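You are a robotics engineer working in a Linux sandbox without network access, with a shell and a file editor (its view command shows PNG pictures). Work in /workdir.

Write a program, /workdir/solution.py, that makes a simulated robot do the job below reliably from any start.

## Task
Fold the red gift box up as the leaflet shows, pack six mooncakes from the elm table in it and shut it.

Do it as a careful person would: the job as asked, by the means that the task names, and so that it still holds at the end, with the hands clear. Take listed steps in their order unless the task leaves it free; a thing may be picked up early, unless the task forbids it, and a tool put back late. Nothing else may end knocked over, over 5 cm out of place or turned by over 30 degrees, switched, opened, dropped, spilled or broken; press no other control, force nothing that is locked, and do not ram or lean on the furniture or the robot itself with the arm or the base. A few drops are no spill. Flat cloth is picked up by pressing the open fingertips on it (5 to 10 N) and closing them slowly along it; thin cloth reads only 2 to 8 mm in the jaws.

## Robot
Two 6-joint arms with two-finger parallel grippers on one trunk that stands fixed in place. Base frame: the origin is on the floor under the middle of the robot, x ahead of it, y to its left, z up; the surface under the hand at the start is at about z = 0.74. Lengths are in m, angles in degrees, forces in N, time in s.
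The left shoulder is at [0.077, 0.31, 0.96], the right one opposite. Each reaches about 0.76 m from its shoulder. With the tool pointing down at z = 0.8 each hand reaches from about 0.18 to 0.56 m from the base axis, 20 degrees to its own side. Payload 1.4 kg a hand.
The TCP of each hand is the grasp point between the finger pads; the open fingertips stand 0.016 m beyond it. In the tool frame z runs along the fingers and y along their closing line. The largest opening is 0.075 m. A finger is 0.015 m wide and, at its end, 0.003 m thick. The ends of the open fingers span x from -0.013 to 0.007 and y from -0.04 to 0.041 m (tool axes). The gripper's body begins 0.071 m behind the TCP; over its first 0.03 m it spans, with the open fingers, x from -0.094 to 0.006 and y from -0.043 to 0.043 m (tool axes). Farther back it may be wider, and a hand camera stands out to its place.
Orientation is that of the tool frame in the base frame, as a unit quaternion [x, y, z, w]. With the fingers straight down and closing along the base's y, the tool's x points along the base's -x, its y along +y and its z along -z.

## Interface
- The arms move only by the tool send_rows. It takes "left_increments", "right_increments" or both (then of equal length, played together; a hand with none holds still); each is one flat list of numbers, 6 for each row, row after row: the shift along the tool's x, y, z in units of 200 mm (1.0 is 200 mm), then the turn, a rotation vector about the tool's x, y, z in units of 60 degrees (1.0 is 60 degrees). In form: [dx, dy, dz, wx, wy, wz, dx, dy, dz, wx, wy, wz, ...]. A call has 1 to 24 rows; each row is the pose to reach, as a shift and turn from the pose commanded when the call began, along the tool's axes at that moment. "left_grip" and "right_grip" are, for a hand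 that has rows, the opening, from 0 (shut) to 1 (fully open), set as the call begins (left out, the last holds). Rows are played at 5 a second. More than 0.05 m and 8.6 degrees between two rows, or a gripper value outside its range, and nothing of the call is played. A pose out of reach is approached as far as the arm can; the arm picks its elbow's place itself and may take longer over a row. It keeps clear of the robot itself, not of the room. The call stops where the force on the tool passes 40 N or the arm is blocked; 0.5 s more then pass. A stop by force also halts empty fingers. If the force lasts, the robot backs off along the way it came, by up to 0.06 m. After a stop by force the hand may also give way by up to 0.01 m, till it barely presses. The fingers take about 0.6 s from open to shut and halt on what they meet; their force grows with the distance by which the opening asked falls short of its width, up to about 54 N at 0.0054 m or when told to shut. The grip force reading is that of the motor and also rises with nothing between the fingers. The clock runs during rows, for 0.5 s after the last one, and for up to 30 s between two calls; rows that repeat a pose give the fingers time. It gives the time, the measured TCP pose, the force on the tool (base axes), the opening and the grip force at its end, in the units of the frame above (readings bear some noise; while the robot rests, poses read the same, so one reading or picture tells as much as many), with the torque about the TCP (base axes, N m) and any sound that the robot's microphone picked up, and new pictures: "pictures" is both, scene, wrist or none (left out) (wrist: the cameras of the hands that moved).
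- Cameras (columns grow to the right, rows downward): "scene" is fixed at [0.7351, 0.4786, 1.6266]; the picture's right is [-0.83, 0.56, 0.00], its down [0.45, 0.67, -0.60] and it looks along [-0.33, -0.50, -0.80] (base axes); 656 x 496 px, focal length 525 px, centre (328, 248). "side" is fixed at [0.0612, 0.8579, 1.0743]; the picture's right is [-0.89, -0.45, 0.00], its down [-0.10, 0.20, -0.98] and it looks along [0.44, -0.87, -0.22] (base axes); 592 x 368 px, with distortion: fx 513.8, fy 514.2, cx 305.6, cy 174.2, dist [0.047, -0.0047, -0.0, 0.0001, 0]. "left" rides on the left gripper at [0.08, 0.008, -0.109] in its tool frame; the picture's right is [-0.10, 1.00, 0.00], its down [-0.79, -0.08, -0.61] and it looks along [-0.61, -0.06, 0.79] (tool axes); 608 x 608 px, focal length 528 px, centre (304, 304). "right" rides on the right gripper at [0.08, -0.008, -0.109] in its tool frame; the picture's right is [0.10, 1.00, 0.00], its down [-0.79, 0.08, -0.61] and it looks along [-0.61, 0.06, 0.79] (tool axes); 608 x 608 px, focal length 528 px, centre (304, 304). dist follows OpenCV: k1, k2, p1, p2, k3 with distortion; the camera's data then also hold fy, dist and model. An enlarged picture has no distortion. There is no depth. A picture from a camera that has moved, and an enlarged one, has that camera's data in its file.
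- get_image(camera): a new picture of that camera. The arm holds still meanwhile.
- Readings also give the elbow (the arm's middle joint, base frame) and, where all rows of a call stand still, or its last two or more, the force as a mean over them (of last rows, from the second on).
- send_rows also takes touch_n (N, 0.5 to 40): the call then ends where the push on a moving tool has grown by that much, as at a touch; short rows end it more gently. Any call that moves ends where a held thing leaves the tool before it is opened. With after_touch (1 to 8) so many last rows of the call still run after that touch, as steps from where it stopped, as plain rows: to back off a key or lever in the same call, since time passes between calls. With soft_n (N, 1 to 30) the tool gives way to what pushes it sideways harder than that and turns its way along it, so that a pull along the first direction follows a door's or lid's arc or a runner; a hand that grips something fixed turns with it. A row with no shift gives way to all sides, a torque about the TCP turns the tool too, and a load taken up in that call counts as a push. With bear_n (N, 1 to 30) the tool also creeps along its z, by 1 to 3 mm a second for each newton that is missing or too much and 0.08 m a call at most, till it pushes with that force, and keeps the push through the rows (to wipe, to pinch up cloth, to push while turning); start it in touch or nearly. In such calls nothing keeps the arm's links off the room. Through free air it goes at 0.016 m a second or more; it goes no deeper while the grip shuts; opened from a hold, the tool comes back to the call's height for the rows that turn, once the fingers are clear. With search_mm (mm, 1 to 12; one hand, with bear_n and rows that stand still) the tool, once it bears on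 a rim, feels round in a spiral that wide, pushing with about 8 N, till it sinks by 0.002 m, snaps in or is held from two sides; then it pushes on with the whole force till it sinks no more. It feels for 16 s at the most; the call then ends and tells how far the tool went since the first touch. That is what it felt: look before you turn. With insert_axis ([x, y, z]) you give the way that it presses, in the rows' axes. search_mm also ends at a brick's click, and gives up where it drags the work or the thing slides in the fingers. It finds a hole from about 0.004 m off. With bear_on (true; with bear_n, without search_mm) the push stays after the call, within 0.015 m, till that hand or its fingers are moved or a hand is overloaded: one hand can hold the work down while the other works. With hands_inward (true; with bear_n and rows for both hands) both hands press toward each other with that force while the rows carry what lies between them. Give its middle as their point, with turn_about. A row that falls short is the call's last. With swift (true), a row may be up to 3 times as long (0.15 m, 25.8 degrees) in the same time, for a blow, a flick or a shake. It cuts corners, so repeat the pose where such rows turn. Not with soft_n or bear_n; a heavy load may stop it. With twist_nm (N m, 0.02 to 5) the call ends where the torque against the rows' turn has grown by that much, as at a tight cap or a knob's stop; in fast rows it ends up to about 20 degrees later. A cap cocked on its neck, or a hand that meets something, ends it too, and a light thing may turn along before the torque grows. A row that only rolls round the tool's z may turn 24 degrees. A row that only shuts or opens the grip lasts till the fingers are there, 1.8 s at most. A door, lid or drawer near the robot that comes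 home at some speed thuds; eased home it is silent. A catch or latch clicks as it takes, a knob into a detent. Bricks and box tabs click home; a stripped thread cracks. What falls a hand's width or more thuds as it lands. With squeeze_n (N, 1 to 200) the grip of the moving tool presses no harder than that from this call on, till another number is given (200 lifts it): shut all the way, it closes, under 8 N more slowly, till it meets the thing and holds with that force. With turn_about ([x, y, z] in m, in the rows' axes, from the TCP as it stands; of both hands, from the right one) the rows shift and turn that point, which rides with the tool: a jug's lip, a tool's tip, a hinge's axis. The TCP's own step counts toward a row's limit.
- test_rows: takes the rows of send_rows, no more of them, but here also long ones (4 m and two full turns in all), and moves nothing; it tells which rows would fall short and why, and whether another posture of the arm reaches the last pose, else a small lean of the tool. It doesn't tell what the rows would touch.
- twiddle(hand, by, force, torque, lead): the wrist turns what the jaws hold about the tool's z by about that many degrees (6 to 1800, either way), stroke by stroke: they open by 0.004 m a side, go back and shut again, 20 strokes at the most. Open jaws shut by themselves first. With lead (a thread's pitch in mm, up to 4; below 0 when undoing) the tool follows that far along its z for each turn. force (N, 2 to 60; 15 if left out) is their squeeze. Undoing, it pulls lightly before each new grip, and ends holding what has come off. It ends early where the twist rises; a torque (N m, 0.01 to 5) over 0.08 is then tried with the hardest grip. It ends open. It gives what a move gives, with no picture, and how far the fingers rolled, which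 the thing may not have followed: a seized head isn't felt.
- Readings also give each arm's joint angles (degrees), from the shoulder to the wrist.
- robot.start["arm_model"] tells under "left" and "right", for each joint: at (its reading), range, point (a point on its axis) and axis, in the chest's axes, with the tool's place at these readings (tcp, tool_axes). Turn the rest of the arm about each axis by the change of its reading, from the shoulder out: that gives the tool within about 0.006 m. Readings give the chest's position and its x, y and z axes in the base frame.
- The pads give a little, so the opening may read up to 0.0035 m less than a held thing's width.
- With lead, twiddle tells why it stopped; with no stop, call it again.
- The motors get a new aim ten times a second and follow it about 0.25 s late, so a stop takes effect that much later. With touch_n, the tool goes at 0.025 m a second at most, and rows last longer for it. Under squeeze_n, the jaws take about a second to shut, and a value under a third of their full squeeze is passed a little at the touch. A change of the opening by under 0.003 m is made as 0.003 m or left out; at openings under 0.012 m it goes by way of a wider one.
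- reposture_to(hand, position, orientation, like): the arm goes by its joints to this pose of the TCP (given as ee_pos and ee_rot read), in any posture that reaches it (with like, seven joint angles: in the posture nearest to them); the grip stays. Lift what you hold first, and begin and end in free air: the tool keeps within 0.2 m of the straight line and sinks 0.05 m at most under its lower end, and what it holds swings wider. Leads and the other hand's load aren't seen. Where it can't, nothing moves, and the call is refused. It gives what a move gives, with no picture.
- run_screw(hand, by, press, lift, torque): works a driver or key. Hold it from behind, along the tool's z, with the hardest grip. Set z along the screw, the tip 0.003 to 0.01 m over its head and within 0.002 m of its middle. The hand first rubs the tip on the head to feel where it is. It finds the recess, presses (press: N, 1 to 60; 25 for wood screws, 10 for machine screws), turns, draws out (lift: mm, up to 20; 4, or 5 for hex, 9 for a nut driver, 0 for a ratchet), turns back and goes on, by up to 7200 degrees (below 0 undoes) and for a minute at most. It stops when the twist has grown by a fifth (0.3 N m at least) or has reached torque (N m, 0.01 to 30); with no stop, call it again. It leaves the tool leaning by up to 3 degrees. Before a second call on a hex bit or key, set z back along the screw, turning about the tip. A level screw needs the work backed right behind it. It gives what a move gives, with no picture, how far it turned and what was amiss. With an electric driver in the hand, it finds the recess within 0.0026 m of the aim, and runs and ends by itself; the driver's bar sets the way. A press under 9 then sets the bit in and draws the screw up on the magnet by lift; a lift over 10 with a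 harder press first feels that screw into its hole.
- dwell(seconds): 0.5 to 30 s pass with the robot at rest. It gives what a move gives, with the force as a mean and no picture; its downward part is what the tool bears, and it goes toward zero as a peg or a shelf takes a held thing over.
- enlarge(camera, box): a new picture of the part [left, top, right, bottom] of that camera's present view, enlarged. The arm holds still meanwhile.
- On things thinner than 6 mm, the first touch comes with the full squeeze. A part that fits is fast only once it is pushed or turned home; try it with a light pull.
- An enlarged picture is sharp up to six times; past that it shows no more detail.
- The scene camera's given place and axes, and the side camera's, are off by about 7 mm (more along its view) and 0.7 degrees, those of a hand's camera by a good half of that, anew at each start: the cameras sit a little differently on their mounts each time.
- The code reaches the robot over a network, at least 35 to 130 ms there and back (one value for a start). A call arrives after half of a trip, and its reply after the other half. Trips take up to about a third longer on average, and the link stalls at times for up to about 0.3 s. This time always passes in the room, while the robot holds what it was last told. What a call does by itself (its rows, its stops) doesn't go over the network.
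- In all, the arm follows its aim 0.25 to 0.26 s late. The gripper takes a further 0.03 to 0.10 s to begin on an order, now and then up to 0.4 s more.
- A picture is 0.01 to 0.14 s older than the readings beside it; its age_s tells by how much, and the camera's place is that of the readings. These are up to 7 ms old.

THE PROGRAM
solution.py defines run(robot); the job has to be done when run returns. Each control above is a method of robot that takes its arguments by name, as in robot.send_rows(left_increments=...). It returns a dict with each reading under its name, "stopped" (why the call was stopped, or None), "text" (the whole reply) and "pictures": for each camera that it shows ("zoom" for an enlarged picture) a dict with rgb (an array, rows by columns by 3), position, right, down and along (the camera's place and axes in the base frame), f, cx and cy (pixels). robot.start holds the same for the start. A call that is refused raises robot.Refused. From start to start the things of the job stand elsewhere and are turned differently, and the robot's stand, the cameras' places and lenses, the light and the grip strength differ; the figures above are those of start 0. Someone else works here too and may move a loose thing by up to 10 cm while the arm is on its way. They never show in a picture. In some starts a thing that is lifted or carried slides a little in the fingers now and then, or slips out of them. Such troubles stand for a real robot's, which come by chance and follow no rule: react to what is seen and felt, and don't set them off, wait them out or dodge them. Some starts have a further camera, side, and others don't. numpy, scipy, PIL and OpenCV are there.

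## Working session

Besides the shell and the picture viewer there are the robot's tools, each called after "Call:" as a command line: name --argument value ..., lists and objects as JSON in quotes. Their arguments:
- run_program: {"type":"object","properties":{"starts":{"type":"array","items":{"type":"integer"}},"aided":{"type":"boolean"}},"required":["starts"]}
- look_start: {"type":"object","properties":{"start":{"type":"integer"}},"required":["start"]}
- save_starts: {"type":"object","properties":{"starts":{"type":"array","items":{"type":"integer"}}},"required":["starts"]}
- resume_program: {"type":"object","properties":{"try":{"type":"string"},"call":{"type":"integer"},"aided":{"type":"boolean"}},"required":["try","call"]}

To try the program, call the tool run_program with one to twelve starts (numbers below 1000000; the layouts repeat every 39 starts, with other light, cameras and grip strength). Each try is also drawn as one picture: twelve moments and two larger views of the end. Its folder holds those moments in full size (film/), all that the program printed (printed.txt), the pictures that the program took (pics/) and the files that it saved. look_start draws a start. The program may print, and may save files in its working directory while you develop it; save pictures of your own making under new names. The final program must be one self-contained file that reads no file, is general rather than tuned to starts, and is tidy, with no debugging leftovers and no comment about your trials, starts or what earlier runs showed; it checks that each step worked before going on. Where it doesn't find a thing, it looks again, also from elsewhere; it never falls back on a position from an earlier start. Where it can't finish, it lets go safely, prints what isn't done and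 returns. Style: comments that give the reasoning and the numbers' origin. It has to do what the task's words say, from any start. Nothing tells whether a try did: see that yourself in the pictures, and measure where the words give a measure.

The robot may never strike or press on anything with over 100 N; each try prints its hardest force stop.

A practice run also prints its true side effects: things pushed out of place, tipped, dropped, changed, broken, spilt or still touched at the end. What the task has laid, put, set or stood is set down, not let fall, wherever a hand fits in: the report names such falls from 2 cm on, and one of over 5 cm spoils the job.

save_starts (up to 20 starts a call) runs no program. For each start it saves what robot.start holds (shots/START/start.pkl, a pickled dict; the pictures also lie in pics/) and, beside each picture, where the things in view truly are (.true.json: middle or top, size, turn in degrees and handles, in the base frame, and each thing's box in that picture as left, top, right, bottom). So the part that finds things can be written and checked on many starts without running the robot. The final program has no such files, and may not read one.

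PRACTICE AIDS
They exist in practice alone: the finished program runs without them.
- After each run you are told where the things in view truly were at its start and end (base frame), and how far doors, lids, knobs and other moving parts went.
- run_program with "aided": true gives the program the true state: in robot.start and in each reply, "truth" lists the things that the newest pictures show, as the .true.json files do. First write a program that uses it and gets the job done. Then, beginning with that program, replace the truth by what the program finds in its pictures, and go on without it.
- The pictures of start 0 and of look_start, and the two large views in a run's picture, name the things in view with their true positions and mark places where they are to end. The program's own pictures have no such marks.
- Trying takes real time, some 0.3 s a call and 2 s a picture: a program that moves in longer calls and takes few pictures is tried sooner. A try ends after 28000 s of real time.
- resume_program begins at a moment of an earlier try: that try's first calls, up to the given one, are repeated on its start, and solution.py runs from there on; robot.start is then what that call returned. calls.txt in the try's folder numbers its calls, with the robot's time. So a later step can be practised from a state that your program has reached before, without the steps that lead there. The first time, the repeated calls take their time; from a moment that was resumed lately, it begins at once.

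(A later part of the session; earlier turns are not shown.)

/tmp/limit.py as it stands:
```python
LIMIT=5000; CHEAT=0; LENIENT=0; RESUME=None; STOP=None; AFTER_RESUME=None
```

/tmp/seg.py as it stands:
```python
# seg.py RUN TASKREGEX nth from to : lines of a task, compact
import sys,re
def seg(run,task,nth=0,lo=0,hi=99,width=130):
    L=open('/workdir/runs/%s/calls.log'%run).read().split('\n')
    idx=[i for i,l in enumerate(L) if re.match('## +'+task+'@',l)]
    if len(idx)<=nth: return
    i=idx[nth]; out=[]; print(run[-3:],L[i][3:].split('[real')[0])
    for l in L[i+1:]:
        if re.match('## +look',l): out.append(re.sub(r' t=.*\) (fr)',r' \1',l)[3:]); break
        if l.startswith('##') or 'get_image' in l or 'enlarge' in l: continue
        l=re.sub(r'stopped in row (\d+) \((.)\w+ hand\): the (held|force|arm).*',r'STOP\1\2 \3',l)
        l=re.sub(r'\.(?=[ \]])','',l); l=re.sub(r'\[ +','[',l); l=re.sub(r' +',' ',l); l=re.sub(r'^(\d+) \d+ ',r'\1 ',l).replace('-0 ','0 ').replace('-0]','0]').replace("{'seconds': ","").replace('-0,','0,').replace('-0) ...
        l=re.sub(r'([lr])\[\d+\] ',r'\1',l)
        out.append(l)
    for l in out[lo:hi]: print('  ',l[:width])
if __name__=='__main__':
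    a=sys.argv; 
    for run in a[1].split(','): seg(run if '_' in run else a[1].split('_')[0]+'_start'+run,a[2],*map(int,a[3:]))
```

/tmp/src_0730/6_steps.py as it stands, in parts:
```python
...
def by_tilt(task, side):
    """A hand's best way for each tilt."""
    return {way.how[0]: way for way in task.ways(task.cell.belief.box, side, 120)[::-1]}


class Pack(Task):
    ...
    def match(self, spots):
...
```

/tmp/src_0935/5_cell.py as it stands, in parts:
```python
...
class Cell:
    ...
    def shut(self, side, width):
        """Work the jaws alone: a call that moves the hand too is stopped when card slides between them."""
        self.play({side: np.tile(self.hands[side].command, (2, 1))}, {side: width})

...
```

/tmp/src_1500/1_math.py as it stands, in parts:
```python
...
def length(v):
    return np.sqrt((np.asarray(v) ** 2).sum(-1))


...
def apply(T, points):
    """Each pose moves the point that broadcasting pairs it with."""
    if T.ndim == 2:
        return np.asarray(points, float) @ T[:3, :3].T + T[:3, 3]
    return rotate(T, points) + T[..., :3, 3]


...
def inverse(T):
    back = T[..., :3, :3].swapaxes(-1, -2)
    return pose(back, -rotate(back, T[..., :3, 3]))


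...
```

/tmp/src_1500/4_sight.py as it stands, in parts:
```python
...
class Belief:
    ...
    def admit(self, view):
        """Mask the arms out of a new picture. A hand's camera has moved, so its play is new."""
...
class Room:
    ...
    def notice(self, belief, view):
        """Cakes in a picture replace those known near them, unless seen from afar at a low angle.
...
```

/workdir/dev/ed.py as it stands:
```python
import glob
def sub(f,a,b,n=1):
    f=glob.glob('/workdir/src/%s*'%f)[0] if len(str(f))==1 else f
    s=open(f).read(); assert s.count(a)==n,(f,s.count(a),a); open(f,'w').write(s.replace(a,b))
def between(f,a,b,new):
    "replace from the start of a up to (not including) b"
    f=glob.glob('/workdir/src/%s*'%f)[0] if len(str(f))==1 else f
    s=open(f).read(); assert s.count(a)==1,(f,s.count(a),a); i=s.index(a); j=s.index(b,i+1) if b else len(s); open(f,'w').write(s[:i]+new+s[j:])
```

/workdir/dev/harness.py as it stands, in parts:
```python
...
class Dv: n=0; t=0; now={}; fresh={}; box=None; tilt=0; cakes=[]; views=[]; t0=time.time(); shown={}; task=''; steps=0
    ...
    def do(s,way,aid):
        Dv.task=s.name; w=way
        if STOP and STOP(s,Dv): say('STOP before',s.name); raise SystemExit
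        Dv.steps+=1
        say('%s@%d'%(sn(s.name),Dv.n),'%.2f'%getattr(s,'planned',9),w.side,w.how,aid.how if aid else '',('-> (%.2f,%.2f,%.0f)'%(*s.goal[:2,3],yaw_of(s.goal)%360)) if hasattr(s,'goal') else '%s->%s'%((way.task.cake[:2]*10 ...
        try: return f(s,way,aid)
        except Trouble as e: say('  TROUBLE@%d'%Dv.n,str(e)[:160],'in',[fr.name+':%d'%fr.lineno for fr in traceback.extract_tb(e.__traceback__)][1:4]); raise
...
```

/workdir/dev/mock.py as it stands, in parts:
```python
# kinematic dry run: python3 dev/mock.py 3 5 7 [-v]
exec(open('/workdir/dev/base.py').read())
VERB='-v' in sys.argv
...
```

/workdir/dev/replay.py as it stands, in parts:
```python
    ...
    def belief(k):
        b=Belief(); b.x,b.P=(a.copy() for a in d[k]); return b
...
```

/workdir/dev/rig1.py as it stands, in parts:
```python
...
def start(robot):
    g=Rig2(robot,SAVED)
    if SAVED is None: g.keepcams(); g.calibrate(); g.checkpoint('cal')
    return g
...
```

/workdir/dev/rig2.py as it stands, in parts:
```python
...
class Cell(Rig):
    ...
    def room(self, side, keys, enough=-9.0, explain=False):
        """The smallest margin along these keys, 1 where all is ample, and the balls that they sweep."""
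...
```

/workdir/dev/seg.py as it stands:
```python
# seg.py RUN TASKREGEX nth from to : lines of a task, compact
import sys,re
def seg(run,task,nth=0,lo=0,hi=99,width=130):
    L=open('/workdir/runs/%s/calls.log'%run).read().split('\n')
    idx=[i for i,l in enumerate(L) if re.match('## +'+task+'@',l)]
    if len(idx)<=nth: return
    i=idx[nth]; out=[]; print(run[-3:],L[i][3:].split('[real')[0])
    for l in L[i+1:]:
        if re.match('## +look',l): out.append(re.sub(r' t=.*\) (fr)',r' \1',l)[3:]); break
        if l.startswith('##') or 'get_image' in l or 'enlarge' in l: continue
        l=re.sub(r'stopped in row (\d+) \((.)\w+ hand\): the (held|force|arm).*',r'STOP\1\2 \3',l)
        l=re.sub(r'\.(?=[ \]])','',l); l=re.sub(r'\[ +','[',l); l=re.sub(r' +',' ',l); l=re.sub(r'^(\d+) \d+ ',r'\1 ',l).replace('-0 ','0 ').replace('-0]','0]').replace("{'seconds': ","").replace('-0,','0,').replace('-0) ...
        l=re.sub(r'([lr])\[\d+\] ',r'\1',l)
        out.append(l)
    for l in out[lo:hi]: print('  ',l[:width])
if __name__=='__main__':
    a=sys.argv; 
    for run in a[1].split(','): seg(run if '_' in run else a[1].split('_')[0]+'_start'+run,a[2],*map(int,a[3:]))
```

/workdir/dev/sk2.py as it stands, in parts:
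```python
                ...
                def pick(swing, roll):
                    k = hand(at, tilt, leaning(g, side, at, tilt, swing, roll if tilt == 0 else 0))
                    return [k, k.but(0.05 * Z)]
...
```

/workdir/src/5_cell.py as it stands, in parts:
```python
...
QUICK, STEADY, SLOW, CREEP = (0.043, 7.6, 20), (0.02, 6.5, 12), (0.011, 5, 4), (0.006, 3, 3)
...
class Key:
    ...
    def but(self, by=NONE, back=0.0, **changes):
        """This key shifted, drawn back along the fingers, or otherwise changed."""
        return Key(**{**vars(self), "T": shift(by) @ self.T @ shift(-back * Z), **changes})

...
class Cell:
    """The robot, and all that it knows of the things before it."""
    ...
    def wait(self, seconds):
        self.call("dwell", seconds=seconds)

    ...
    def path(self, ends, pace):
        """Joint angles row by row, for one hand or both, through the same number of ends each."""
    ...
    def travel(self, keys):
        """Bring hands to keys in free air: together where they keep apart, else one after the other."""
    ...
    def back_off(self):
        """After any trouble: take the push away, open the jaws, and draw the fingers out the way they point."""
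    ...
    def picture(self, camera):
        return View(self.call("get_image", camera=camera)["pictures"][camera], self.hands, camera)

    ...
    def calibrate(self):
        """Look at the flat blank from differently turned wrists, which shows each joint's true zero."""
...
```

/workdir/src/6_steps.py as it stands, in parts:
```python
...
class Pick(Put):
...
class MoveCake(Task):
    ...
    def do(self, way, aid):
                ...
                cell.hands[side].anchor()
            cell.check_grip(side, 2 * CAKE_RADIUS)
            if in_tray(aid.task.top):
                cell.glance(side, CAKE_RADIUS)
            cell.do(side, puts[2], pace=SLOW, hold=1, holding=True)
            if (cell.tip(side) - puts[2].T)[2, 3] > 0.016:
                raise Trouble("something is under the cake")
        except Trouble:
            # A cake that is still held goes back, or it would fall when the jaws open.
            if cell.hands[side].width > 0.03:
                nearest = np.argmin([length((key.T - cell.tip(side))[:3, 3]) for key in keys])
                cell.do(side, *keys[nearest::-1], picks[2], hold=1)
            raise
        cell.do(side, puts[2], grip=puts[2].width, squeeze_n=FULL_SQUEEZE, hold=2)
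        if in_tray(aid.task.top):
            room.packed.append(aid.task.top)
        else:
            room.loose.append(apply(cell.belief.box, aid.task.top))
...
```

```bash
cd /workdir; python3 dev/seg.py 128_start151 c2 0 0 12 170;  python3 dev/seg.py 128_start151 c2 1 0 12 170; python3 dev/seg.py 128_start151 c2 2 0 12 170; python3 dev/seg.py 128_start151 sF 0 0 22 170; python3 dev/seg.py 128_start145 sF 0 0 22 170; python3 dev/seg.py 128_start149 sF 0 0 14 170
```

```text
151 c2@402 0.81 left (8, 195) (8, 60) [334. 313.]->[488.  78.] 
   403 l[138 -228 95] w67.6 F[0 -1 0] g0 B(-4,-3,1) 
   405 l[132 -232 11] w67.6 F[3 1 1] g0 B(-4,-3,1) 
   406 l[132 -233 10] w44.9 F[1 1 0] g6 B(-4,-3,1) 
   407 l[108 -208 29] w35.8 F[0 0 -1] g0 B(-4,-3,1) STOP5l held
   408 l[124 -232 23] w7.8 F[1 0 13] g2 B(-4,-3,1) 
   409 l[123 -233 26] w23.8 F[0 0 3] g0 B(-4,-3,1) 
   410 l[135 -230 80] w23.8 F[-1 -1 -1] g0 B(-4,-3,1) 
   411 l[193 -161 240] w74.6 F[1 1 -2] g0 B(-4,-3,1) 
     look@414 fr89 ri82 in97 ba11 li12 fl70 sN89 sF89 feN90 feF90 beN87 beF87 wN89 wF89 | err(4,3,-0.6)   cakes 5+1
151 c2@414 0.77 left (30, 270) (30, 240) [347. 300.]->[488.  78.] 
   415 l[115 -183 90] w67.6 F[2 -1 0] g0 B(-4,-3,1) 
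   417 l[112 -224 11] w67.6 F[0 1 0] g0 B(-4,-3,1) 
   418 l[114 -224 9] w44.9 F[0 -1 -1] g6 B(-4,-3,1) 
   419 l[30 -127 57] w35.8 F[-1 0 -1] g0 B(-4,-3,1) STOP10l held
   420 l[113 -222 11] w0.0 F[-1 -1 1] g0 B(-4,-3,1) 
   421 l[115 -222 11] w23.9 F[1 0 -1] g0 B(-4,-3,1) 
   422 l[116 -193 62] w23.9 F[0 0 0] g0 B(-4,-3,1) 
   423 l[192 -159 241] w74.8 F[-1 0 0] g0 B(-4,-3,1) 
     look@426 fr89 ri82 in97 ba11 li12 fl70 sN89 sF89 feN90 feF90 beN87 beF87 wN89 wF89 | err(4,3,-0.6)   cakes 5+1
151 c2@426 0.89 left (30, 105) (30, 120) [449. 186.]->[488.  78.] 
   427 l[9 -161 91] w67.8 F[1 1 1] g0 B(-4,-3,1) 
   429 l[-5 -115 10] w67.8 F[0 -1 1] g0 B(-4,-3,1) 
   430 l[-4 -116 8] w45.2 F[1 1 1] g6 B(-4,-3,1) 
   431 l[0 -117 55] w45.2 F[1 0 -1] g6 B(-4,-3,1) 
   432 l[-62 -20 65] w45.2 F[1 -1 0] g6 B(-4,-3,1) 
   434 l[-60 -22 13] w45.2 F[-1 0 0] g6 B(-5,-4,1) 
   435 l[-60 -21 13] w54.2 F[-1 0 0] g0 B(-5,-4,1) 
   436 l[-59 -20 63] w54.2 F[0 0 -2] g0 B(-5,-4,1) 
   437 l[193 -158 240] w75.0 F[-1 1 1] g0 B(-5,-4,1) 
     look@440 fr89 ri82 in97 ba11 li12 fl70 sN89 sF89 feN90 feF90 beN87 beF87 wN89 wF89 | err(4,3,-0.6)   cakes 4+2
151 sF@61 0.98 left (-0.045, 0, -1)   
   62 l[-119 -42 64] w65.7 F[1 0 0] g0 r[197 278 241] w74.8 F[1 0 0] g0 B(-5,-2,0) sF26 
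   63 dwell 3.5} sN86 sF26
   65 l[-117 -46 0] w65.7 F[3 -3 7] g0 B(-5,-2,0) 
   66 l[-110 -45 0] w40.0 F[0 1 11] g3 B(-4,-1,0) sF31 
   67 l[-109 -43 7] w21.7 F[-3 2 14] g9 B(-1,0,0) sF47 
   68 l[-103 -43 14] w10.6 F[-1 0 16] g18 B(-1,0,0) sF67 
   69 l[-93 -45 4] w2.9 F[0 1 11] g8 B(0,-1,0) sF87 
   70 l[-82 -37 6] w2.2 F[-1 -1 5] g55 B(10,1,-5) sF132 feF0 STOP11l force
   71 l[-89 -36 13] w24.4 F[-1 1 2] g1 B(11,1,-4) sF98 
   72 l[-40 -41 45] w24.4 F[-1 2 -1] g0 B(41,-2,-2) sF68 
   73 l[103 -213 242] w75.0 F[0 0 1] g0 B(41,-2,-2) 
     look@76 t=143 v3 2.1s B(0.356,0.053,189) sN85 sF68 feN-8 beN-8 | err(4,1,-0.0)   cakes 6+0
145 sF@71 0.93 right (0.045, -20, 1)   
   72 l[183 -225 241] w75.0 F[0 0 1] g0 r[-118 41 70] w65.7 F[1 1 0] g0 B(-8,-2,0) 
   74 r[-118 44 4] w65.7 F[1 1 8] g0 B(-8,-2,0) 
   75 r[-111 42 6] w39.7 F[-1 1 0] g0 B(-6,-2,0) STOP2r force
   76 r[-112 43 6] w47.9 F[0 0 1] g0 B(-6,-2,0) 
   77 r[-113 64 56] w47.9 F[-2 -1 -1] g0 B(-6,-2,0) 
   78 r[109 271 243] w74.9 F[-1 -1 1] g0 B(-6,-2,0) 
     look@81 t=135 v3 0.7s B(0.406,0.000,171) sN86 sF27 feN-8 beN-8 | err(8,2,0.3)   cakes 6+0
149 sF@69 0.93 right (0.045, -20, 1)   
   70 r[-115 46 69] w65.9 F[0 2 0] g0 B(-2,-3,0) 
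   72 r[-119 45 3] w65.9 F[-1 -2 9] g0 B(-3,-3,0) 
   73 r[-111 45 2] w40.3 F[-1 -1 13] g2 B(-2,-2,0) 
   74 r[-110 43 15] w20.7 F[-1 -1 1] g4 B(5,-4,-1) sF40 STOP3r held
   75 r[-112 41 18] w21.1 F[-1 -1 0] g0 B(8,-4,-1) sF28 STOP1r held
   76 r[-107 47 6] w24.8 F[-2 -1 8] g5 B(11,-4,-1) sF17 
   77 r[-109 47 12] w13.7 F[-3 2 14] g24 B(12,-3,-1) sF24 
   78 r[-109 46 15] w10.0 F[-2 1 16] g60 B(13,-4,-1) sF29 
   79 r[-106 50 9] w24.1 F[0 0 1] g0 B(15,-3,-1) sF17 
   80 r[-104 68 66] w24.1 F[0 -1 -1] g0 B(15,-3,-1) sF20 
   81 r[14 339 244] w74.7 F[0 -1 0] g0 B(15,-3,-1) 
     look@84 t=157 v3 0.7s B(0.407,0.054,154) ba2 sN85 sF20 feN-7 beN-7 | err(1,3,0.0)   cakes 6+0
```

```bash
cd /workdir; python3 dev/seg.py 128_start152 c2 0 0 14 170;  python3 dev/seg.py 128_start152 c3 0 0 14 170; python3 dev/seg.py 128_start152 c4 0 0 14 170; python3 - <<'E'
import re,glob,collections
for f in sorted(glob.glob('/workdir/runs/12[78]_start*/calls.log')):
    out=[];cur=None
    for l in open(f):
        m=re.match(r'## +(\w+)@',l)
        if m: 
            cur=[] if re.match(r'c\d|MoveCake',m[1]) else None
            if cur is not None: out.append(cur)
        elif cur is not None:
            for w,g in re.findall(r'w(4[0-9.]+) F\[[^]]*\] g(\d+)',l): cur.append((float(w),int(g)))
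    print(f.split('/')[3],' | '.join('%.1f-%.1f g%d-%d'%(c[0][0],min(w for w,g in c),c[0][1],max(g for w,g in c)) for c in out if c))
E
```

```text
152 c2@405 0.79 left (8, 180) (8, 60) [401. 230.]->[483.  77.] 
   406 l[59 -161 99] w68.0 F[1 -1 0] g0 B(0,2,0) 
   408 l[46 -162 11] w68.0 F[0 -1 1] g0 B(0,2,0) 
   409 l[46 -162 9] w42.4 F[0 0 0] g9 B(0,2,0) 
   410 l[24 -132 54] w42.4 F[0 0 0] g8 B(0,2,0) 
   411 l[-60 -22 66] w42.4 F[1 0 -1] g8 B(0,2,0) 
   413 l[-58 -22 13] w42.4 F[2 -1 0] g8 B(0,1,0) 
   414 l[-58 -22 13] w54.5 F[2 0 1] g0 B(0,1,0) 
   415 l[-56 -23 63] w54.5 F[0 0 -1] g0 B(0,1,0) 
   416 l[190 -158 240] w75.0 F[-2 0 2] g0 B(0,1,0) 
     look@419 fr89 ri82 in97 ba13 li17 fl70 sN89 sF89 feN90 feF90 beN87 beF87 wN88 wF89 | err(-1,-2,0.3)   cakes 4+2
152 c3@419 0.80 left (18, 75) (18, 195) [281. 229.]->[417.  30.] 
   420 l[158 -164 96] w68.0 F[0 0 0] g0 B(1,2,0) 
   422 l[163 -142 12] w68.0 F[0 0 0] g0 B(1,2,0) 
   423 l[165 -143 10] w42.4 F[1 0 0] g8 B(1,2,0) 
   424 l[17 15 39] w42.4 F[1 -1 0] g8 B(1,2,0) 
   425 l[11 21 53] w42.4 F[1 -1 -1] g7 B(1,2,0) 
   426 l[-1 32 55] w42.4 F[1 0 0] g8 B(1,2,0) 
   428 l[-1 35 13] w42.4 F[0 0 0] g8 B(0,1,0) 
   429 l[-2 35 13] w54.5 F[1 0 0] g0 B(0,1,0) 
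   430 l[0 34 65] w54.5 F[0 0 -1] g0 B(0,1,0) 
   431 l[187 -157 242] w75.0 F[-1 0 2] g0 B(0,1,0) 
     look@434 fr89 ri82 in97 ba13 li17 fl70 sN89 sF89 feN90 feF90 beN87 beF87 wN88 wF89 | err(-1,-1,0.3)   cakes 3+3
152 c4@434 1.02 right (18, 180) (18, 225) [ 513. -381.]->[425.  86.] 
   435 l[187 -161 240] w75.0 F[0 0 0] g0 r[-129 423 93] w68.0 F[1 0 0] g0 B(1,1,0) 
   437 r[-162 433 12] w68.0 F[0 -1 1] g0 B(1,1,0) 
   438 r[-162 434 11] w46.3 F[1 0 0] g3 B(1,1,0) 
   439 r[-103 270 123] w46.3 F[0 0 -1] g2 B(1,1,0) 
   440 r[-5 -21 62] w46.3 F[-2 -4 -1] g2 B(1,1,0) 
   442 r[-5 -27 13] w42.8 F[4 5 2] g20 B(1,2,0) 
   443 r[-3 -28 13] w53.8 F[1 2 0] g0 B(1,2,0) 
   444 r[-2 -24 62] w53.8 F[3 4 -1] g0 B(1,2,0) 
   445 r[111 331 237] w74.8 F[0 -1 1] g0 B(1,2,0) 
     look@448 fr89 ri82 in97 ba13 li17 fl70 sN89 sF89 feN90 feF90 beN87 beF87 wN88 wF89 | err(-1,-2,0.3)   cakes 2+4
127_start135 45.0-45.0 g6-6 | 45.4-45.4 g5-6 | 46.5-46.5 g2-3 | 46.4-46.4 g3-3 | 44.6-44.6 g8-8 | 46.4-46.4 g4-4 | 44.6-44.6 g7-7
127_start136 46.5-46.5 g3-3 | 44.6-44.6 g8-9 | 45.0-45.0 g6-6 | 45.0-45.0 g5-6 | 46.5-46.5 g2-3 | 44.3-44.3 g8-9 | 44.6-44.6 g7-7
127_start137 45.0-45.0 g5-5 | 45.0-45.0 g5-5 | 45.5-45.5 g4-4 | 45.5-45.5 g4-5 | 44.7-44.7 g7-8 | 46.2-46.2 g2-3
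127_start138 44.5-44.5 g8-8 | 45.1-45.1 g6-6 | 45.6-45.6 g5-5 | 46.4-46.4 g3-3 | 44.7-44.7 g7-7 | 46.2-46.2 g3-3
127_start139 45.5-45.5 g6-6 | 44.7-44.7 g6-7 | 46.2-46.2 g3-3 | 45.5-45.5 g5-5 | 44.7-44.7 g7-7 | 46.2-46.2 g2-3 | 46.5-46.5 g3-3
127_start140 46.2-46.2 g3-3 | 46.6-46.6 g3-3 | 46.6-46.6 g3-3 | 44.6-44.6 g7-7 | 45.0-45.0 g5-6 | 44.6-44.5 g8-8
127_start141 45.0-45.0 g5-6 | 45.2-45.2 g6-6 | 45.0-45.0 g6-6 | 46.1-43.9 g3-8 | 45.2-45.2 g5-5 | 44.6-44.6 g7-7
127_start142 42.3-42.3 g6-7 | 45.1-45.1 g4-5 | 45.1-45.1 g4-5 | 44.4-44.4 g6-6 | 44.8-44.8 g6-6 | 44.8-44.8 g4-4
127_start143 44.5-44.5 g7-7 | 45.2-45.2 g5-5 | 44.5-44.5 g8-8 | 45.2-45.2 g6-6 | 45.0-45.0 g5-5 | 46.5-46.5 g3-3 | 44.5-44.5 g8-8
127_start144 43.7-43.7 g7-8 | 44.8-44.8 g5-5 | 44.2-44.2 g6-6 | 45.4-45.4 g4-4 | 44.2-44.2 g7-7 | 45.1-45.1 g6-6 | 45.4-45.4 g5-5 | 43.1-43.1 g7-7
128_start145 46.4-46.4 g3-3 | 44.6-44.6 g6-7 | 46.4-46.4 g3-3 | 44.8-44.8 g8-8 | 44.6-44.6 g7-8 | 45.2-45.2 g6-6
128_start146 43.7-43.7 g7-8 | 46.3-46.3 g2-3 | 43.9-43.9 g8-8 | 43.9-43.9 g7-7 | 44.2-44.2 g6-7 | 45.0-45.0 g4-5
128_start147 44.3-44.3 g7-7 | 44.6-44.6 g6-6 | 44.8-44.8 g5-5 | 45.4-45.4 g4-4 | 45.1-45.1 g4-4 | 44.3-44.3 g6-7 | 44.0-44.0 g7-7
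128_start148 44.5-44.5 g8-8 | 44.9-44.9 g7-8 | 45.0-45.0 g6-6 | 45.1-45.1 g4-5 | 44.3-44.3 g7-7 | 44.9-44.9 g7-7
128_start149 46.2-46.2 g3-3 | 45.1-45.1 g6-6 | 44.8-44.8 g8-8 | 46.6-44.8 g2-9 | 44.8-44.8 g8-8 | 45.1-45.1 g6-6
128_start150 46.0-46.0 g3-3 | 44.0-44.0 g8-8 | 42.5-42.5 g7-7 | 43.0-43.0 g8-8 | 44.0-44.0 g7-7 | 45.0-45.0 g4-4
128_start151 44.7-44.7 g7-8 | 44.9-44.9 g6-6 | 44.9-44.9 g6-6 | 45.2-45.2 g6-6 | 44.7-44.7 g7-8 | 46.5-46.5 g3-3 | 44.9-44.9 g6-6 | 44.5-44.5 g8-8 | 45.4-45.4 g5-6
128_start152 45.1-45.1 g5-5 | 42.4-42.4 g9-9 | 42.4-42.4 g8-8 | 46.3-42.8 g3-20 | 44.9-44.9 g6-6
128_start153 45.1-45.1 g5-6 | 45.0-45.0 g6-7 | 46.4-46.4 g3-3 | 45.2-45.2 g6-6 | 46.1-46.0 g3-3 | 44.6-44.6 g7-7 | 45.1-45.1 g7-7 | 45.0-45.0 g5-5
128_start154 42.6-42.6 g6-6 | 45.1-45.1 g5-5 | 44.5-44.5 g8-8 | 44.2-44.2 g7-8 | 44.5-44.5 g8-8 | 45.1-45.1 g4-5
```

```bash
cd /workdir; cat dev/b.sh dev/mk.sh; cat dev/dog.py 2>/dev/null | head -20; cat > /tmp/e.py <<'E'
import sys; sys.path.insert(0,'/workdir/dev')
from ed import *
sub(6,'''            # A cake that is still held goes back, or it would fall when the jaws open.
            if''','''            # A cake that is still held goes back, or it would fall when the jaws open. Empty jaws need a second to shut.
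            cell.wait(1)
            if''',1)
E
python3 /tmp/e.py
```

```text
#!/bin/bash
# dev build: b.sh LIMIT [python assignments...]   e.g. b.sh 3000 'CHEAT=1' 'RESUME="/workdir/runs/x/cp/50.pkl"' 'STOP=lambda s,d:d.steps>=2'
cd /workdir; { echo "LIMIT=$1; CHEAT=0; LENIENT=0; RESUME=None; STOP=None; AFTER_RESUME=None"; shift; for a in "$@"; do echo "$a"; done; } > /tmp/limit.py
dev/mk.sh src/[1-7]_*.py /tmp/limit.py dev/dog.py dev/harness.py
#!/bin/bash
# usage: mk.sh file... ; concatenates into solution.py
cd /workdir; cat "$@" > solution.py; python3 -c "import ast;ast.parse(open('solution.py').read())"
import threading as _th, time as _tm, os as _os, sys as _sys, faulthandler as _fh
def _dog(limit):
    t0=_tm.time()
    while True:
        _tm.sleep(5)
        if _tm.time()-t0>limit or _tm.process_time()>max(120,limit/6):
            with open('dog.txt','w') as f: _fh.dump_traceback(f)
            _os._exit(1)
_th.Thread(target=_dog,args=(LIMIT,),daemon=True).start()
```

```bash
cd /workdir; cat > dev/exp_grip.py <<'E'
def run(robot):
    cell=Cell(robot); cell.calibrate()
    mode=int(__import__('os').getcwd().split('start')[-1])%5 if 'start' in __import__('os').getcwd() else int(abs(robot.start['left_ee_pos'][0])*1e4)%5
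    picks=[Pick(cell,c) for c in cell.room.loose]
    way=max((w for p in picks for w in p.by_tilt.values() if w.how[0]==18),key=lambda w:w.score); pick,side=way.task,way.side; h=cell.hands[side]
    print('mode',mode,side,way.how)
    for n in range(14):
      try:
        if n%4==0:
            cell.travel({side:pick.keys(*way.how)[0]}); cell.room.notice(cell.belief,cell.belief.admit(cell.picture(side)))
            c=min(cell.room.loose,key=lambda c:length(c-pick.cake)); pick.cake,pick.top=c,apply(inverse(cell.belief.box),c)
            keys=pick.keys(*way.how); cell.do(side,*keys[1:],pace=(0.014,6,8),hold=1)
        k=keys[2]; log=[]
        def note(): log.append('%.1f/%.1f'%(h.width*1000,h.squeeze))
        cell.do(side,k,pace=CREEP,grip=0.043 if mode==4 else 0,squeeze_n=5.5 if mode==1 else 4,hold=8); note()
        if mode==2: cell.do(side,k,grip=h.width-0.0015,hold=2); note()
        if mode==3: cell.do(side,k,grip=h.width-0.001,squeeze_n=200,hold=2); note()
        cell.do(side,k.but(0.02*Z),k.but([0.02,0,0.02]),k.but([-0.02,0,0.02]),k.but(0.02*Z),hold=1); note()
        cell.wait(4); note()
        cell.do(side,k.but(0.002*Z),pace=SLOW,hold=1); note()
        cell.do(side,k,grip=0.064+0.0007*(n%7),squeeze_n=200,hold=3)
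        print(' '.join(log))
      except Trouble as t: print(t); break
    cell.back_off()
E
echo "LIMIT=900" > /tmp/limit.py; dev/mk.sh src/[1-7]_*.py /tmp/limit.py dev/dog.py dev/exp_grip.py; grep -n "getcwd\|chdir" dev/harness.py | head -3
```

```text
(no output)
```

Call:
run_program --starts '[145,146,147,148,149,150,151,152,153,154]' --aided true

```text
start 145: the program ran to its end; ended at 237 s after 104 calls; force stops 0; side effects: none; picture: runs/129_start145/film.png
truly, at the start (base frame, m): red gift box middle [0.421, -0.016, 0.741], turned -174.0 degrees; mooncake middle [0.412, 0.251, 0.753], turned -23.0 degrees; red gift box inside top [0.421, -0.018, 0.743], turned -174.0 degrees; mooncake middle [0.418, -0.391, 0.753], turned -13.0 degrees; mooncake middle [0.312, 0.231, 0.753], turned -123.0 degrees; mooncake middle [0.513, 0.219, 0.753], turned -31.0 degrees; mooncake middle [0.31, -0.328, 0.753], turned -38.0 degrees; mooncake middle [0.653, -0.259, 0.753], turned 0.0 degrees; red gift box right front ear middle [0.294, 0.066, 0.741], turned to 0.0 degrees (shut 90.0, open 0.0); red gift box wall top middle [0.408, 0.102, 0.741], turned to -0.0 degrees (shut 90.0, open 0.0); red gift box inner wall middle [0.405, 0.125, 0.741], turned to 0.0 degrees (shut 90.0, open 0.0); red gift box front wall middle [0.411, 0.078, 0.741], turned to -0.0 degrees (shut 90.0, open 0.0); red gift box right back ear middle [0.316, -0.123, 0.741], turned to 0.0 degrees (shut 90.0, open 0.0); red gift box right side middle [0.305, -0.029, 0.741], turned to 0.0 degrees (shut 90.0, open 0.0); red gift box right lid wing middle [0.335, -0.214, 0.741], turned to 0.0 degrees (shut 90.0, open 0.0); red gift box back wall middle [0.432, -0.111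, 0.741], turned to -0.0 degrees (shut 90.0, open 0.0)
truly, at the end (base frame, m): red gift box middle [0.421, -0.016, 0.741], turned -174.0 degrees; mooncake middle [0.509, 0.215, 0.753], turned -34.0 degrees; red gift box inside top [0.421, -0.018, 0.743], turned -174.0 degrees; mooncake middle [0.418, -0.391, 0.753], turned -13.0 degrees; mooncake middle [0.312, 0.231, 0.753], turned -123.0 degrees; mooncake middle [0.31, -0.328, 0.753], turned -38.0 degrees; mooncake middle [0.653, -0.259, 0.753], turned 0.0 degrees; mooncake middle [0.412, 0.251, 0.753], turned -23.0 degrees; red gift box inner wall middle [0.405, 0.125, 0.741], turned to 0.0 degrees (shut 90.0, open 0.0); red gift box left front ear middle [0.527, 0.092, 0.741], turned to 0.0 degrees (shut 90.0, open 0.0); red gift box wall top middle [0.408, 0.102, 0.741], turned to -0.0 degrees (shut 90.0, open 0.0); red gift box front wall middle [0.411, 0.078, 0.741], turned to -0.0 degrees (shut 90.0, open 0.0); yellow lead middle [0.423, 0.395, 0.742]; red gift box left side middle [0.538, -0.003, 0.741], turned to 0.0 degrees (shut 90.0, open 0.0); red gift box right front ear middle [0.294, 0.066, 0.741], turned to 0.0 degrees (shut 90.0, open 0.0); green lead middle [0.343, 0.395, 0.742]
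truly, parts that move: red gift box right front ear turns from 90 (shut) to 0 (open) degrees: 0 at the start, 0 to 0 on the way, 0 at the end; red gift box wall top turns from 90 (shut) to 0 (open) degrees: -0 at the start, -0 to -0 on the way, -0 at the end; red gift box inner wall turns from 90 (shut) to 0 (open) degrees: 0 at the start, 0 to 0 on the way, 0 at the end; red gift box front wall turns from 90 (shut) to 0 (open) degrees: -0 at the start, -0 to -0 on the way, -0 at the end; red gift box right back ear turns from 90 (shut) to 0 (open) degrees: 0 at the start, 0 to 0 on the way, 0 at the end; red gift box right side turns from 90 (shut) to 0 (open) degrees: 0 at the start, 0 to 0 on the way, 0 at the end; red gift box right lid wing turns from 90 (shut) to 0 (open) degrees: 0 at the start, 0 to 0 on the way, 0 at the end; red gift box back wall turns from 90 (shut) to 0 (open) degrees: -0 at the start, -0 to -0 on the way, -0 at the end
mode 0 left (18, 195)
44.8/6.0 44.8/5.8 44.8/6.4 44.8/6.2
44.6/7.7 44.6/7.5 44.6/7.2 44.6/7.2
45.0/5.5 45.0/5.7 45.0/5.9 45.0/5.6
45.0/5.5 45.0/4.8 45.0/4.7 45.0/4.8
44.8/3.3 44.8/3.7 44.8/3.7 44.8/3.6
43.5/7.7 43.5/7.5 43.5/7.2 43.5/7.4
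44.3/5.7 44.3/6.1 44.3/5.8 44.3/6.7
44.3/5.2 44.3/4.7 44.3/5.7 44.3/4.7
44.5/5.0 44.5/4.8 44.5/5.0 44.5/5.4
44.1/5.7 44.1/6.2 44.1/6.2 44.1/6.1
44.3/5.3 44.3/4.8 44.3/5.0 44.3/5.4
45.0/3.6 45.0/3.0 45.0/3.0 45.0/3.0
45.4/2.8 45.4/3.7 45.4/2.5 45.4/3.3
44.1/6.7 44.1/6.1 44.1/6.3 44.1/6.2

start 146: the program ran to its end; ended at 249 s after 104 calls; force stops 0; side effects: mooncake broken; picture: runs/129_start146/film.png
truly, at the start (base frame, m): red gift box middle [0.413, -0.005, 0.741], turned 156.0 degrees; mooncake middle [0.39, -0.395, 0.753], turned -100.0 degrees; red gift box inside top [0.413, -0.006, 0.743], turned 156.0 degrees; mooncake middle [0.487, 0.242, 0.753], turned -75.0 degrees; mooncake middle [0.574, 0.269, 0.753], turned -26.0 degrees; mooncake middle [0.56, -0.355, 0.753], turned 53.0 degrees; mooncake middle [0.318, 0.215, 0.753], turned -86.0 degrees; mooncake middle [0.463, -0.315, 0.753], turned -4.0 degrees; red gift box right side middle [0.306, 0.042, 0.741], turned to 0.0 degrees (shut 90.0, open 0.0); red gift box right front ear middle [0.345, 0.131, 0.741], turned to 0.0 degrees (shut 90.0, open 0.0); red gift box front wall middle [0.451, 0.082, 0.741], turned to -0.0 degrees (shut 90.0, open 0.0); red gift box right back ear middle [0.268, -0.044, 0.741], turned to 0.0 degrees (shut 90.0, open 0.0); red gift box wall top middle [0.461, 0.104, 0.741], turned to -0.0 degrees (shut 90.0, open 0.0); red gift box inner wall middle [0.47, 0.125, 0.741], turned to 0.0 degrees (shut 90.0, open 0.0); red gift box right lid wing middle [0.239, -0.133, 0.741], turned to 0.0 degrees (shut 90.0, open 0.0); red gift box lid middle [0.339, -0.173, 0.741], turned to -0.0 degrees (shut 90.0, open 0.0)
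truly, at the end (base frame, m): red gift box middle [0.413, -0.005, 0.741], turned 156.0 degrees; mooncake middle [0.494, 0.235, 0.753], turned -67.0 degrees; red gift box inside top [0.413, -0.006, 0.743], turned 156.0 degrees; mooncake middle [0.318, 0.215, 0.753], turned -86.0 degrees; mooncake middle [0.574, 0.269, 0.753], turned -26.0 degrees; mooncake middle [0.56, -0.355, 0.753], turned 53.0 degrees; mooncake middle [0.463, -0.315, 0.753], turned -4.0 degrees; mooncake middle [0.39, -0.395, 0.753], turned -100.0 degrees; red gift box inner wall middle [0.47, 0.125, 0.741], turned to 0.0 degrees (shut 90.0, open 0.0); yellow lead middle [0.473, 0.395, 0.742]; red gift box wall top middle [0.461, 0.104, 0.741], turned to -0.0 degrees (shut 90.0, open 0.0); green lead middle [0.393, 0.395, 0.742]; red gift box front wall middle [0.451, 0.082, 0.741], turned to -0.0 degrees (shut 90.0, open 0.0); red gift box right front ear middle [0.345, 0.131, 0.741], turned to 0.0 degrees (shut 90.0, open 0.0); red gift box left front ear middle [0.559, 0.036, 0.741], turned to -0.0 degrees (shut 90.0, open 0.0); red gift box lid middle [0.339, -0.173, 0.741], turned to -0.0 degrees (shut 90.0, open 0.0)
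truly, parts that move: red gift box right side turns from 90 (shut) to 0 (open) degrees: 0 at the start, 0 to 0 on the way, 0 at the end; red gift box right front ear turns from 90 (shut) to 0 (open) degrees: 0 at the start, 0 to 0 on the way, 0 at the end; red gift box front wall turns from 90 (shut) to 0 (open) degrees: -0 at the start, -0 to -0 on the way, -0 at the end; red gift box right back ear turns from 90 (shut) to 0 (open) degrees: 0 at the start, 0 to 0 on the way, 0 at the end; red gift box wall top turns from 90 (shut) to 0 (open) degrees: -0 at the start, -0 to -0 on the way, -0 at the end; red gift box inner wall turns from 90 (shut) to 0 (open) degrees: 0 at the start, 0 to 0 on the way, 0 at the end; red gift box right lid wing turns from 90 (shut) to 0 (open) degrees: 0 at the start, 0 to 0 on the way, 0 at the end; red gift box lid turns from 90 (shut) to 0 (open) degrees: -0 at the start, -0 to -0 on the way, -0 at the end
mode 1 left (18, 150)
45.2/4.9 45.2/4.9 45.2/4.7 45.2/5.1
40.3/15.7 41.1/8.7 41.1/8.6 41.1/8.8
42.1/4.5 42.1/4.2 42.1/4.3 42.1/4.6
41.6/5.9 41.6/6.3 41.6/5.8 41.6/6.0
41.1/6.7 41.1/6.4 41.1/6.4 41.1/6.5
40.0/7.2 40.0/7.0 40.0/6.8 40.0/7.0
40.8/4.1 40.8/4.6 40.8/4.4 40.8/4.6
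40.8/5.0 40.8/4.5 40.8/4.8 40.8/5.1
39.3/7.0 39.3/7.3 39.3/7.6 39.3/7.1
40.3/5.3 40.3/4.9 40.3/4.2 40.3/4.9
39.0/7.5 39.0/7.6 39.0/7.3 39.0/7.5
39.5/5.8 39.5/5.4 39.5/5.9 39.5/5.8
39.5/4.7 39.5/5.5 39.5/4.9 39.5/5.2
40.3/4.3 40.3/3.6 40.3/3.4 40.3/3.3

start 147: the program ran to its end; ended at 258 s after 118 calls; force stops 0; side effects: none; picture: runs/129_start147/film.png
truly, at the start (base frame, m): red gift box middle [0.402, -0.026, 0.741], turned 150.0 degrees; mooncake middle [0.268, 0.15, 0.753], turned -78.0 degrees; red gift box inside top [0.401, -0.028, 0.743], turned 150.0 degrees; mooncake middle [0.641, -0.33, 0.753], turned 11.0 degrees; mooncake middle [0.54, 0.173, 0.753], turned 30.0 degrees; mooncake middle [0.41, -0.345, 0.753], turned -31.0 degrees; mooncake middle [0.498, -0.226, 0.753], turned -49.0 degrees; mooncake middle [0.452, 0.232, 0.753], turned -69.0 degrees; red gift box right side middle [0.3, 0.033, 0.741], turned to 0.0 degrees (shut 90.0, open 0.0); red gift box lid middle [0.309, -0.185, 0.741], turned to 0.0 degrees (shut 90.0, open 0.0); red gift box right front ear middle [0.349, 0.116, 0.741], turned to 0.0 degrees (shut 90.0, open 0.0); red gift box back wall middle [0.354, -0.108, 0.741], turned to -0.0 degrees (shut 90.0, open 0.0); red gift box left lid wing middle [0.401, -0.242, 0.741], turned to 0.0 degrees (shut 90.0, open 0.0); red gift box left back ear middle [0.456, -0.166, 0.741], turned to 0.0 degrees (shut 90.0, open 0.0); red gift box front wall middle [0.449, 0.056, 0.741], turned to -0.0 degrees (shut 90.0, open 0.0); red gift box lid flap middle [0.267, -0.259, 0.741], turned to 0.0 degrees (shut 90.0, open 0.0)
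truly, at the end (base frame, m): red gift box middle [0.402, -0.026, 0.741], turned 150.0 degrees; mooncake middle [0.268, 0.15, 0.753], turned -78.0 degrees; red gift box inside top [0.401, -0.028, 0.743], turned 150.0 degrees; mooncake middle [0.641, -0.33, 0.753], turned 11.0 degrees; mooncake middle [0.54, 0.173, 0.753], turned 30.0 degrees; mooncake middle [0.41, -0.345, 0.753], turned -31.0 degrees; mooncake middle [0.498, -0.231, 0.753], turned -49.0 degrees; mooncake middle [0.452, 0.232, 0.753], turned -69.0 degrees; red gift box left back ear middle [0.456, -0.166, 0.741], turned to 0.0 degrees (shut 90.0, open 0.0); red gift box left lid wing middle [0.401, -0.242, 0.741], turned to 0.0 degrees (shut 90.0, open 0.0); red gift box left side middle [0.503, -0.085, 0.741], turned to 0.0 degrees (shut 90.0, open 0.0); red gift box back wall middle [0.354, -0.108, 0.741], turned to -0.0 degrees (shut 90.0, open 0.0); red gift box lid middle [0.309, -0.185, 0.741], turned to 0.0 degrees (shut 90.0, open 0.0); red gift box lid flap middle [0.267, -0.259, 0.741], turned to 0.0 degrees (shut 90.0, open 0.0); red gift box left front ear middle [0.551, -0.001, 0.741], turned to 0.0 degrees (shut 90.0, open 0.0); red gift box right lid wing middle [0.215, -0.134, 0.741], turned to 0.0 degrees (shut 90.0, open 0.0)
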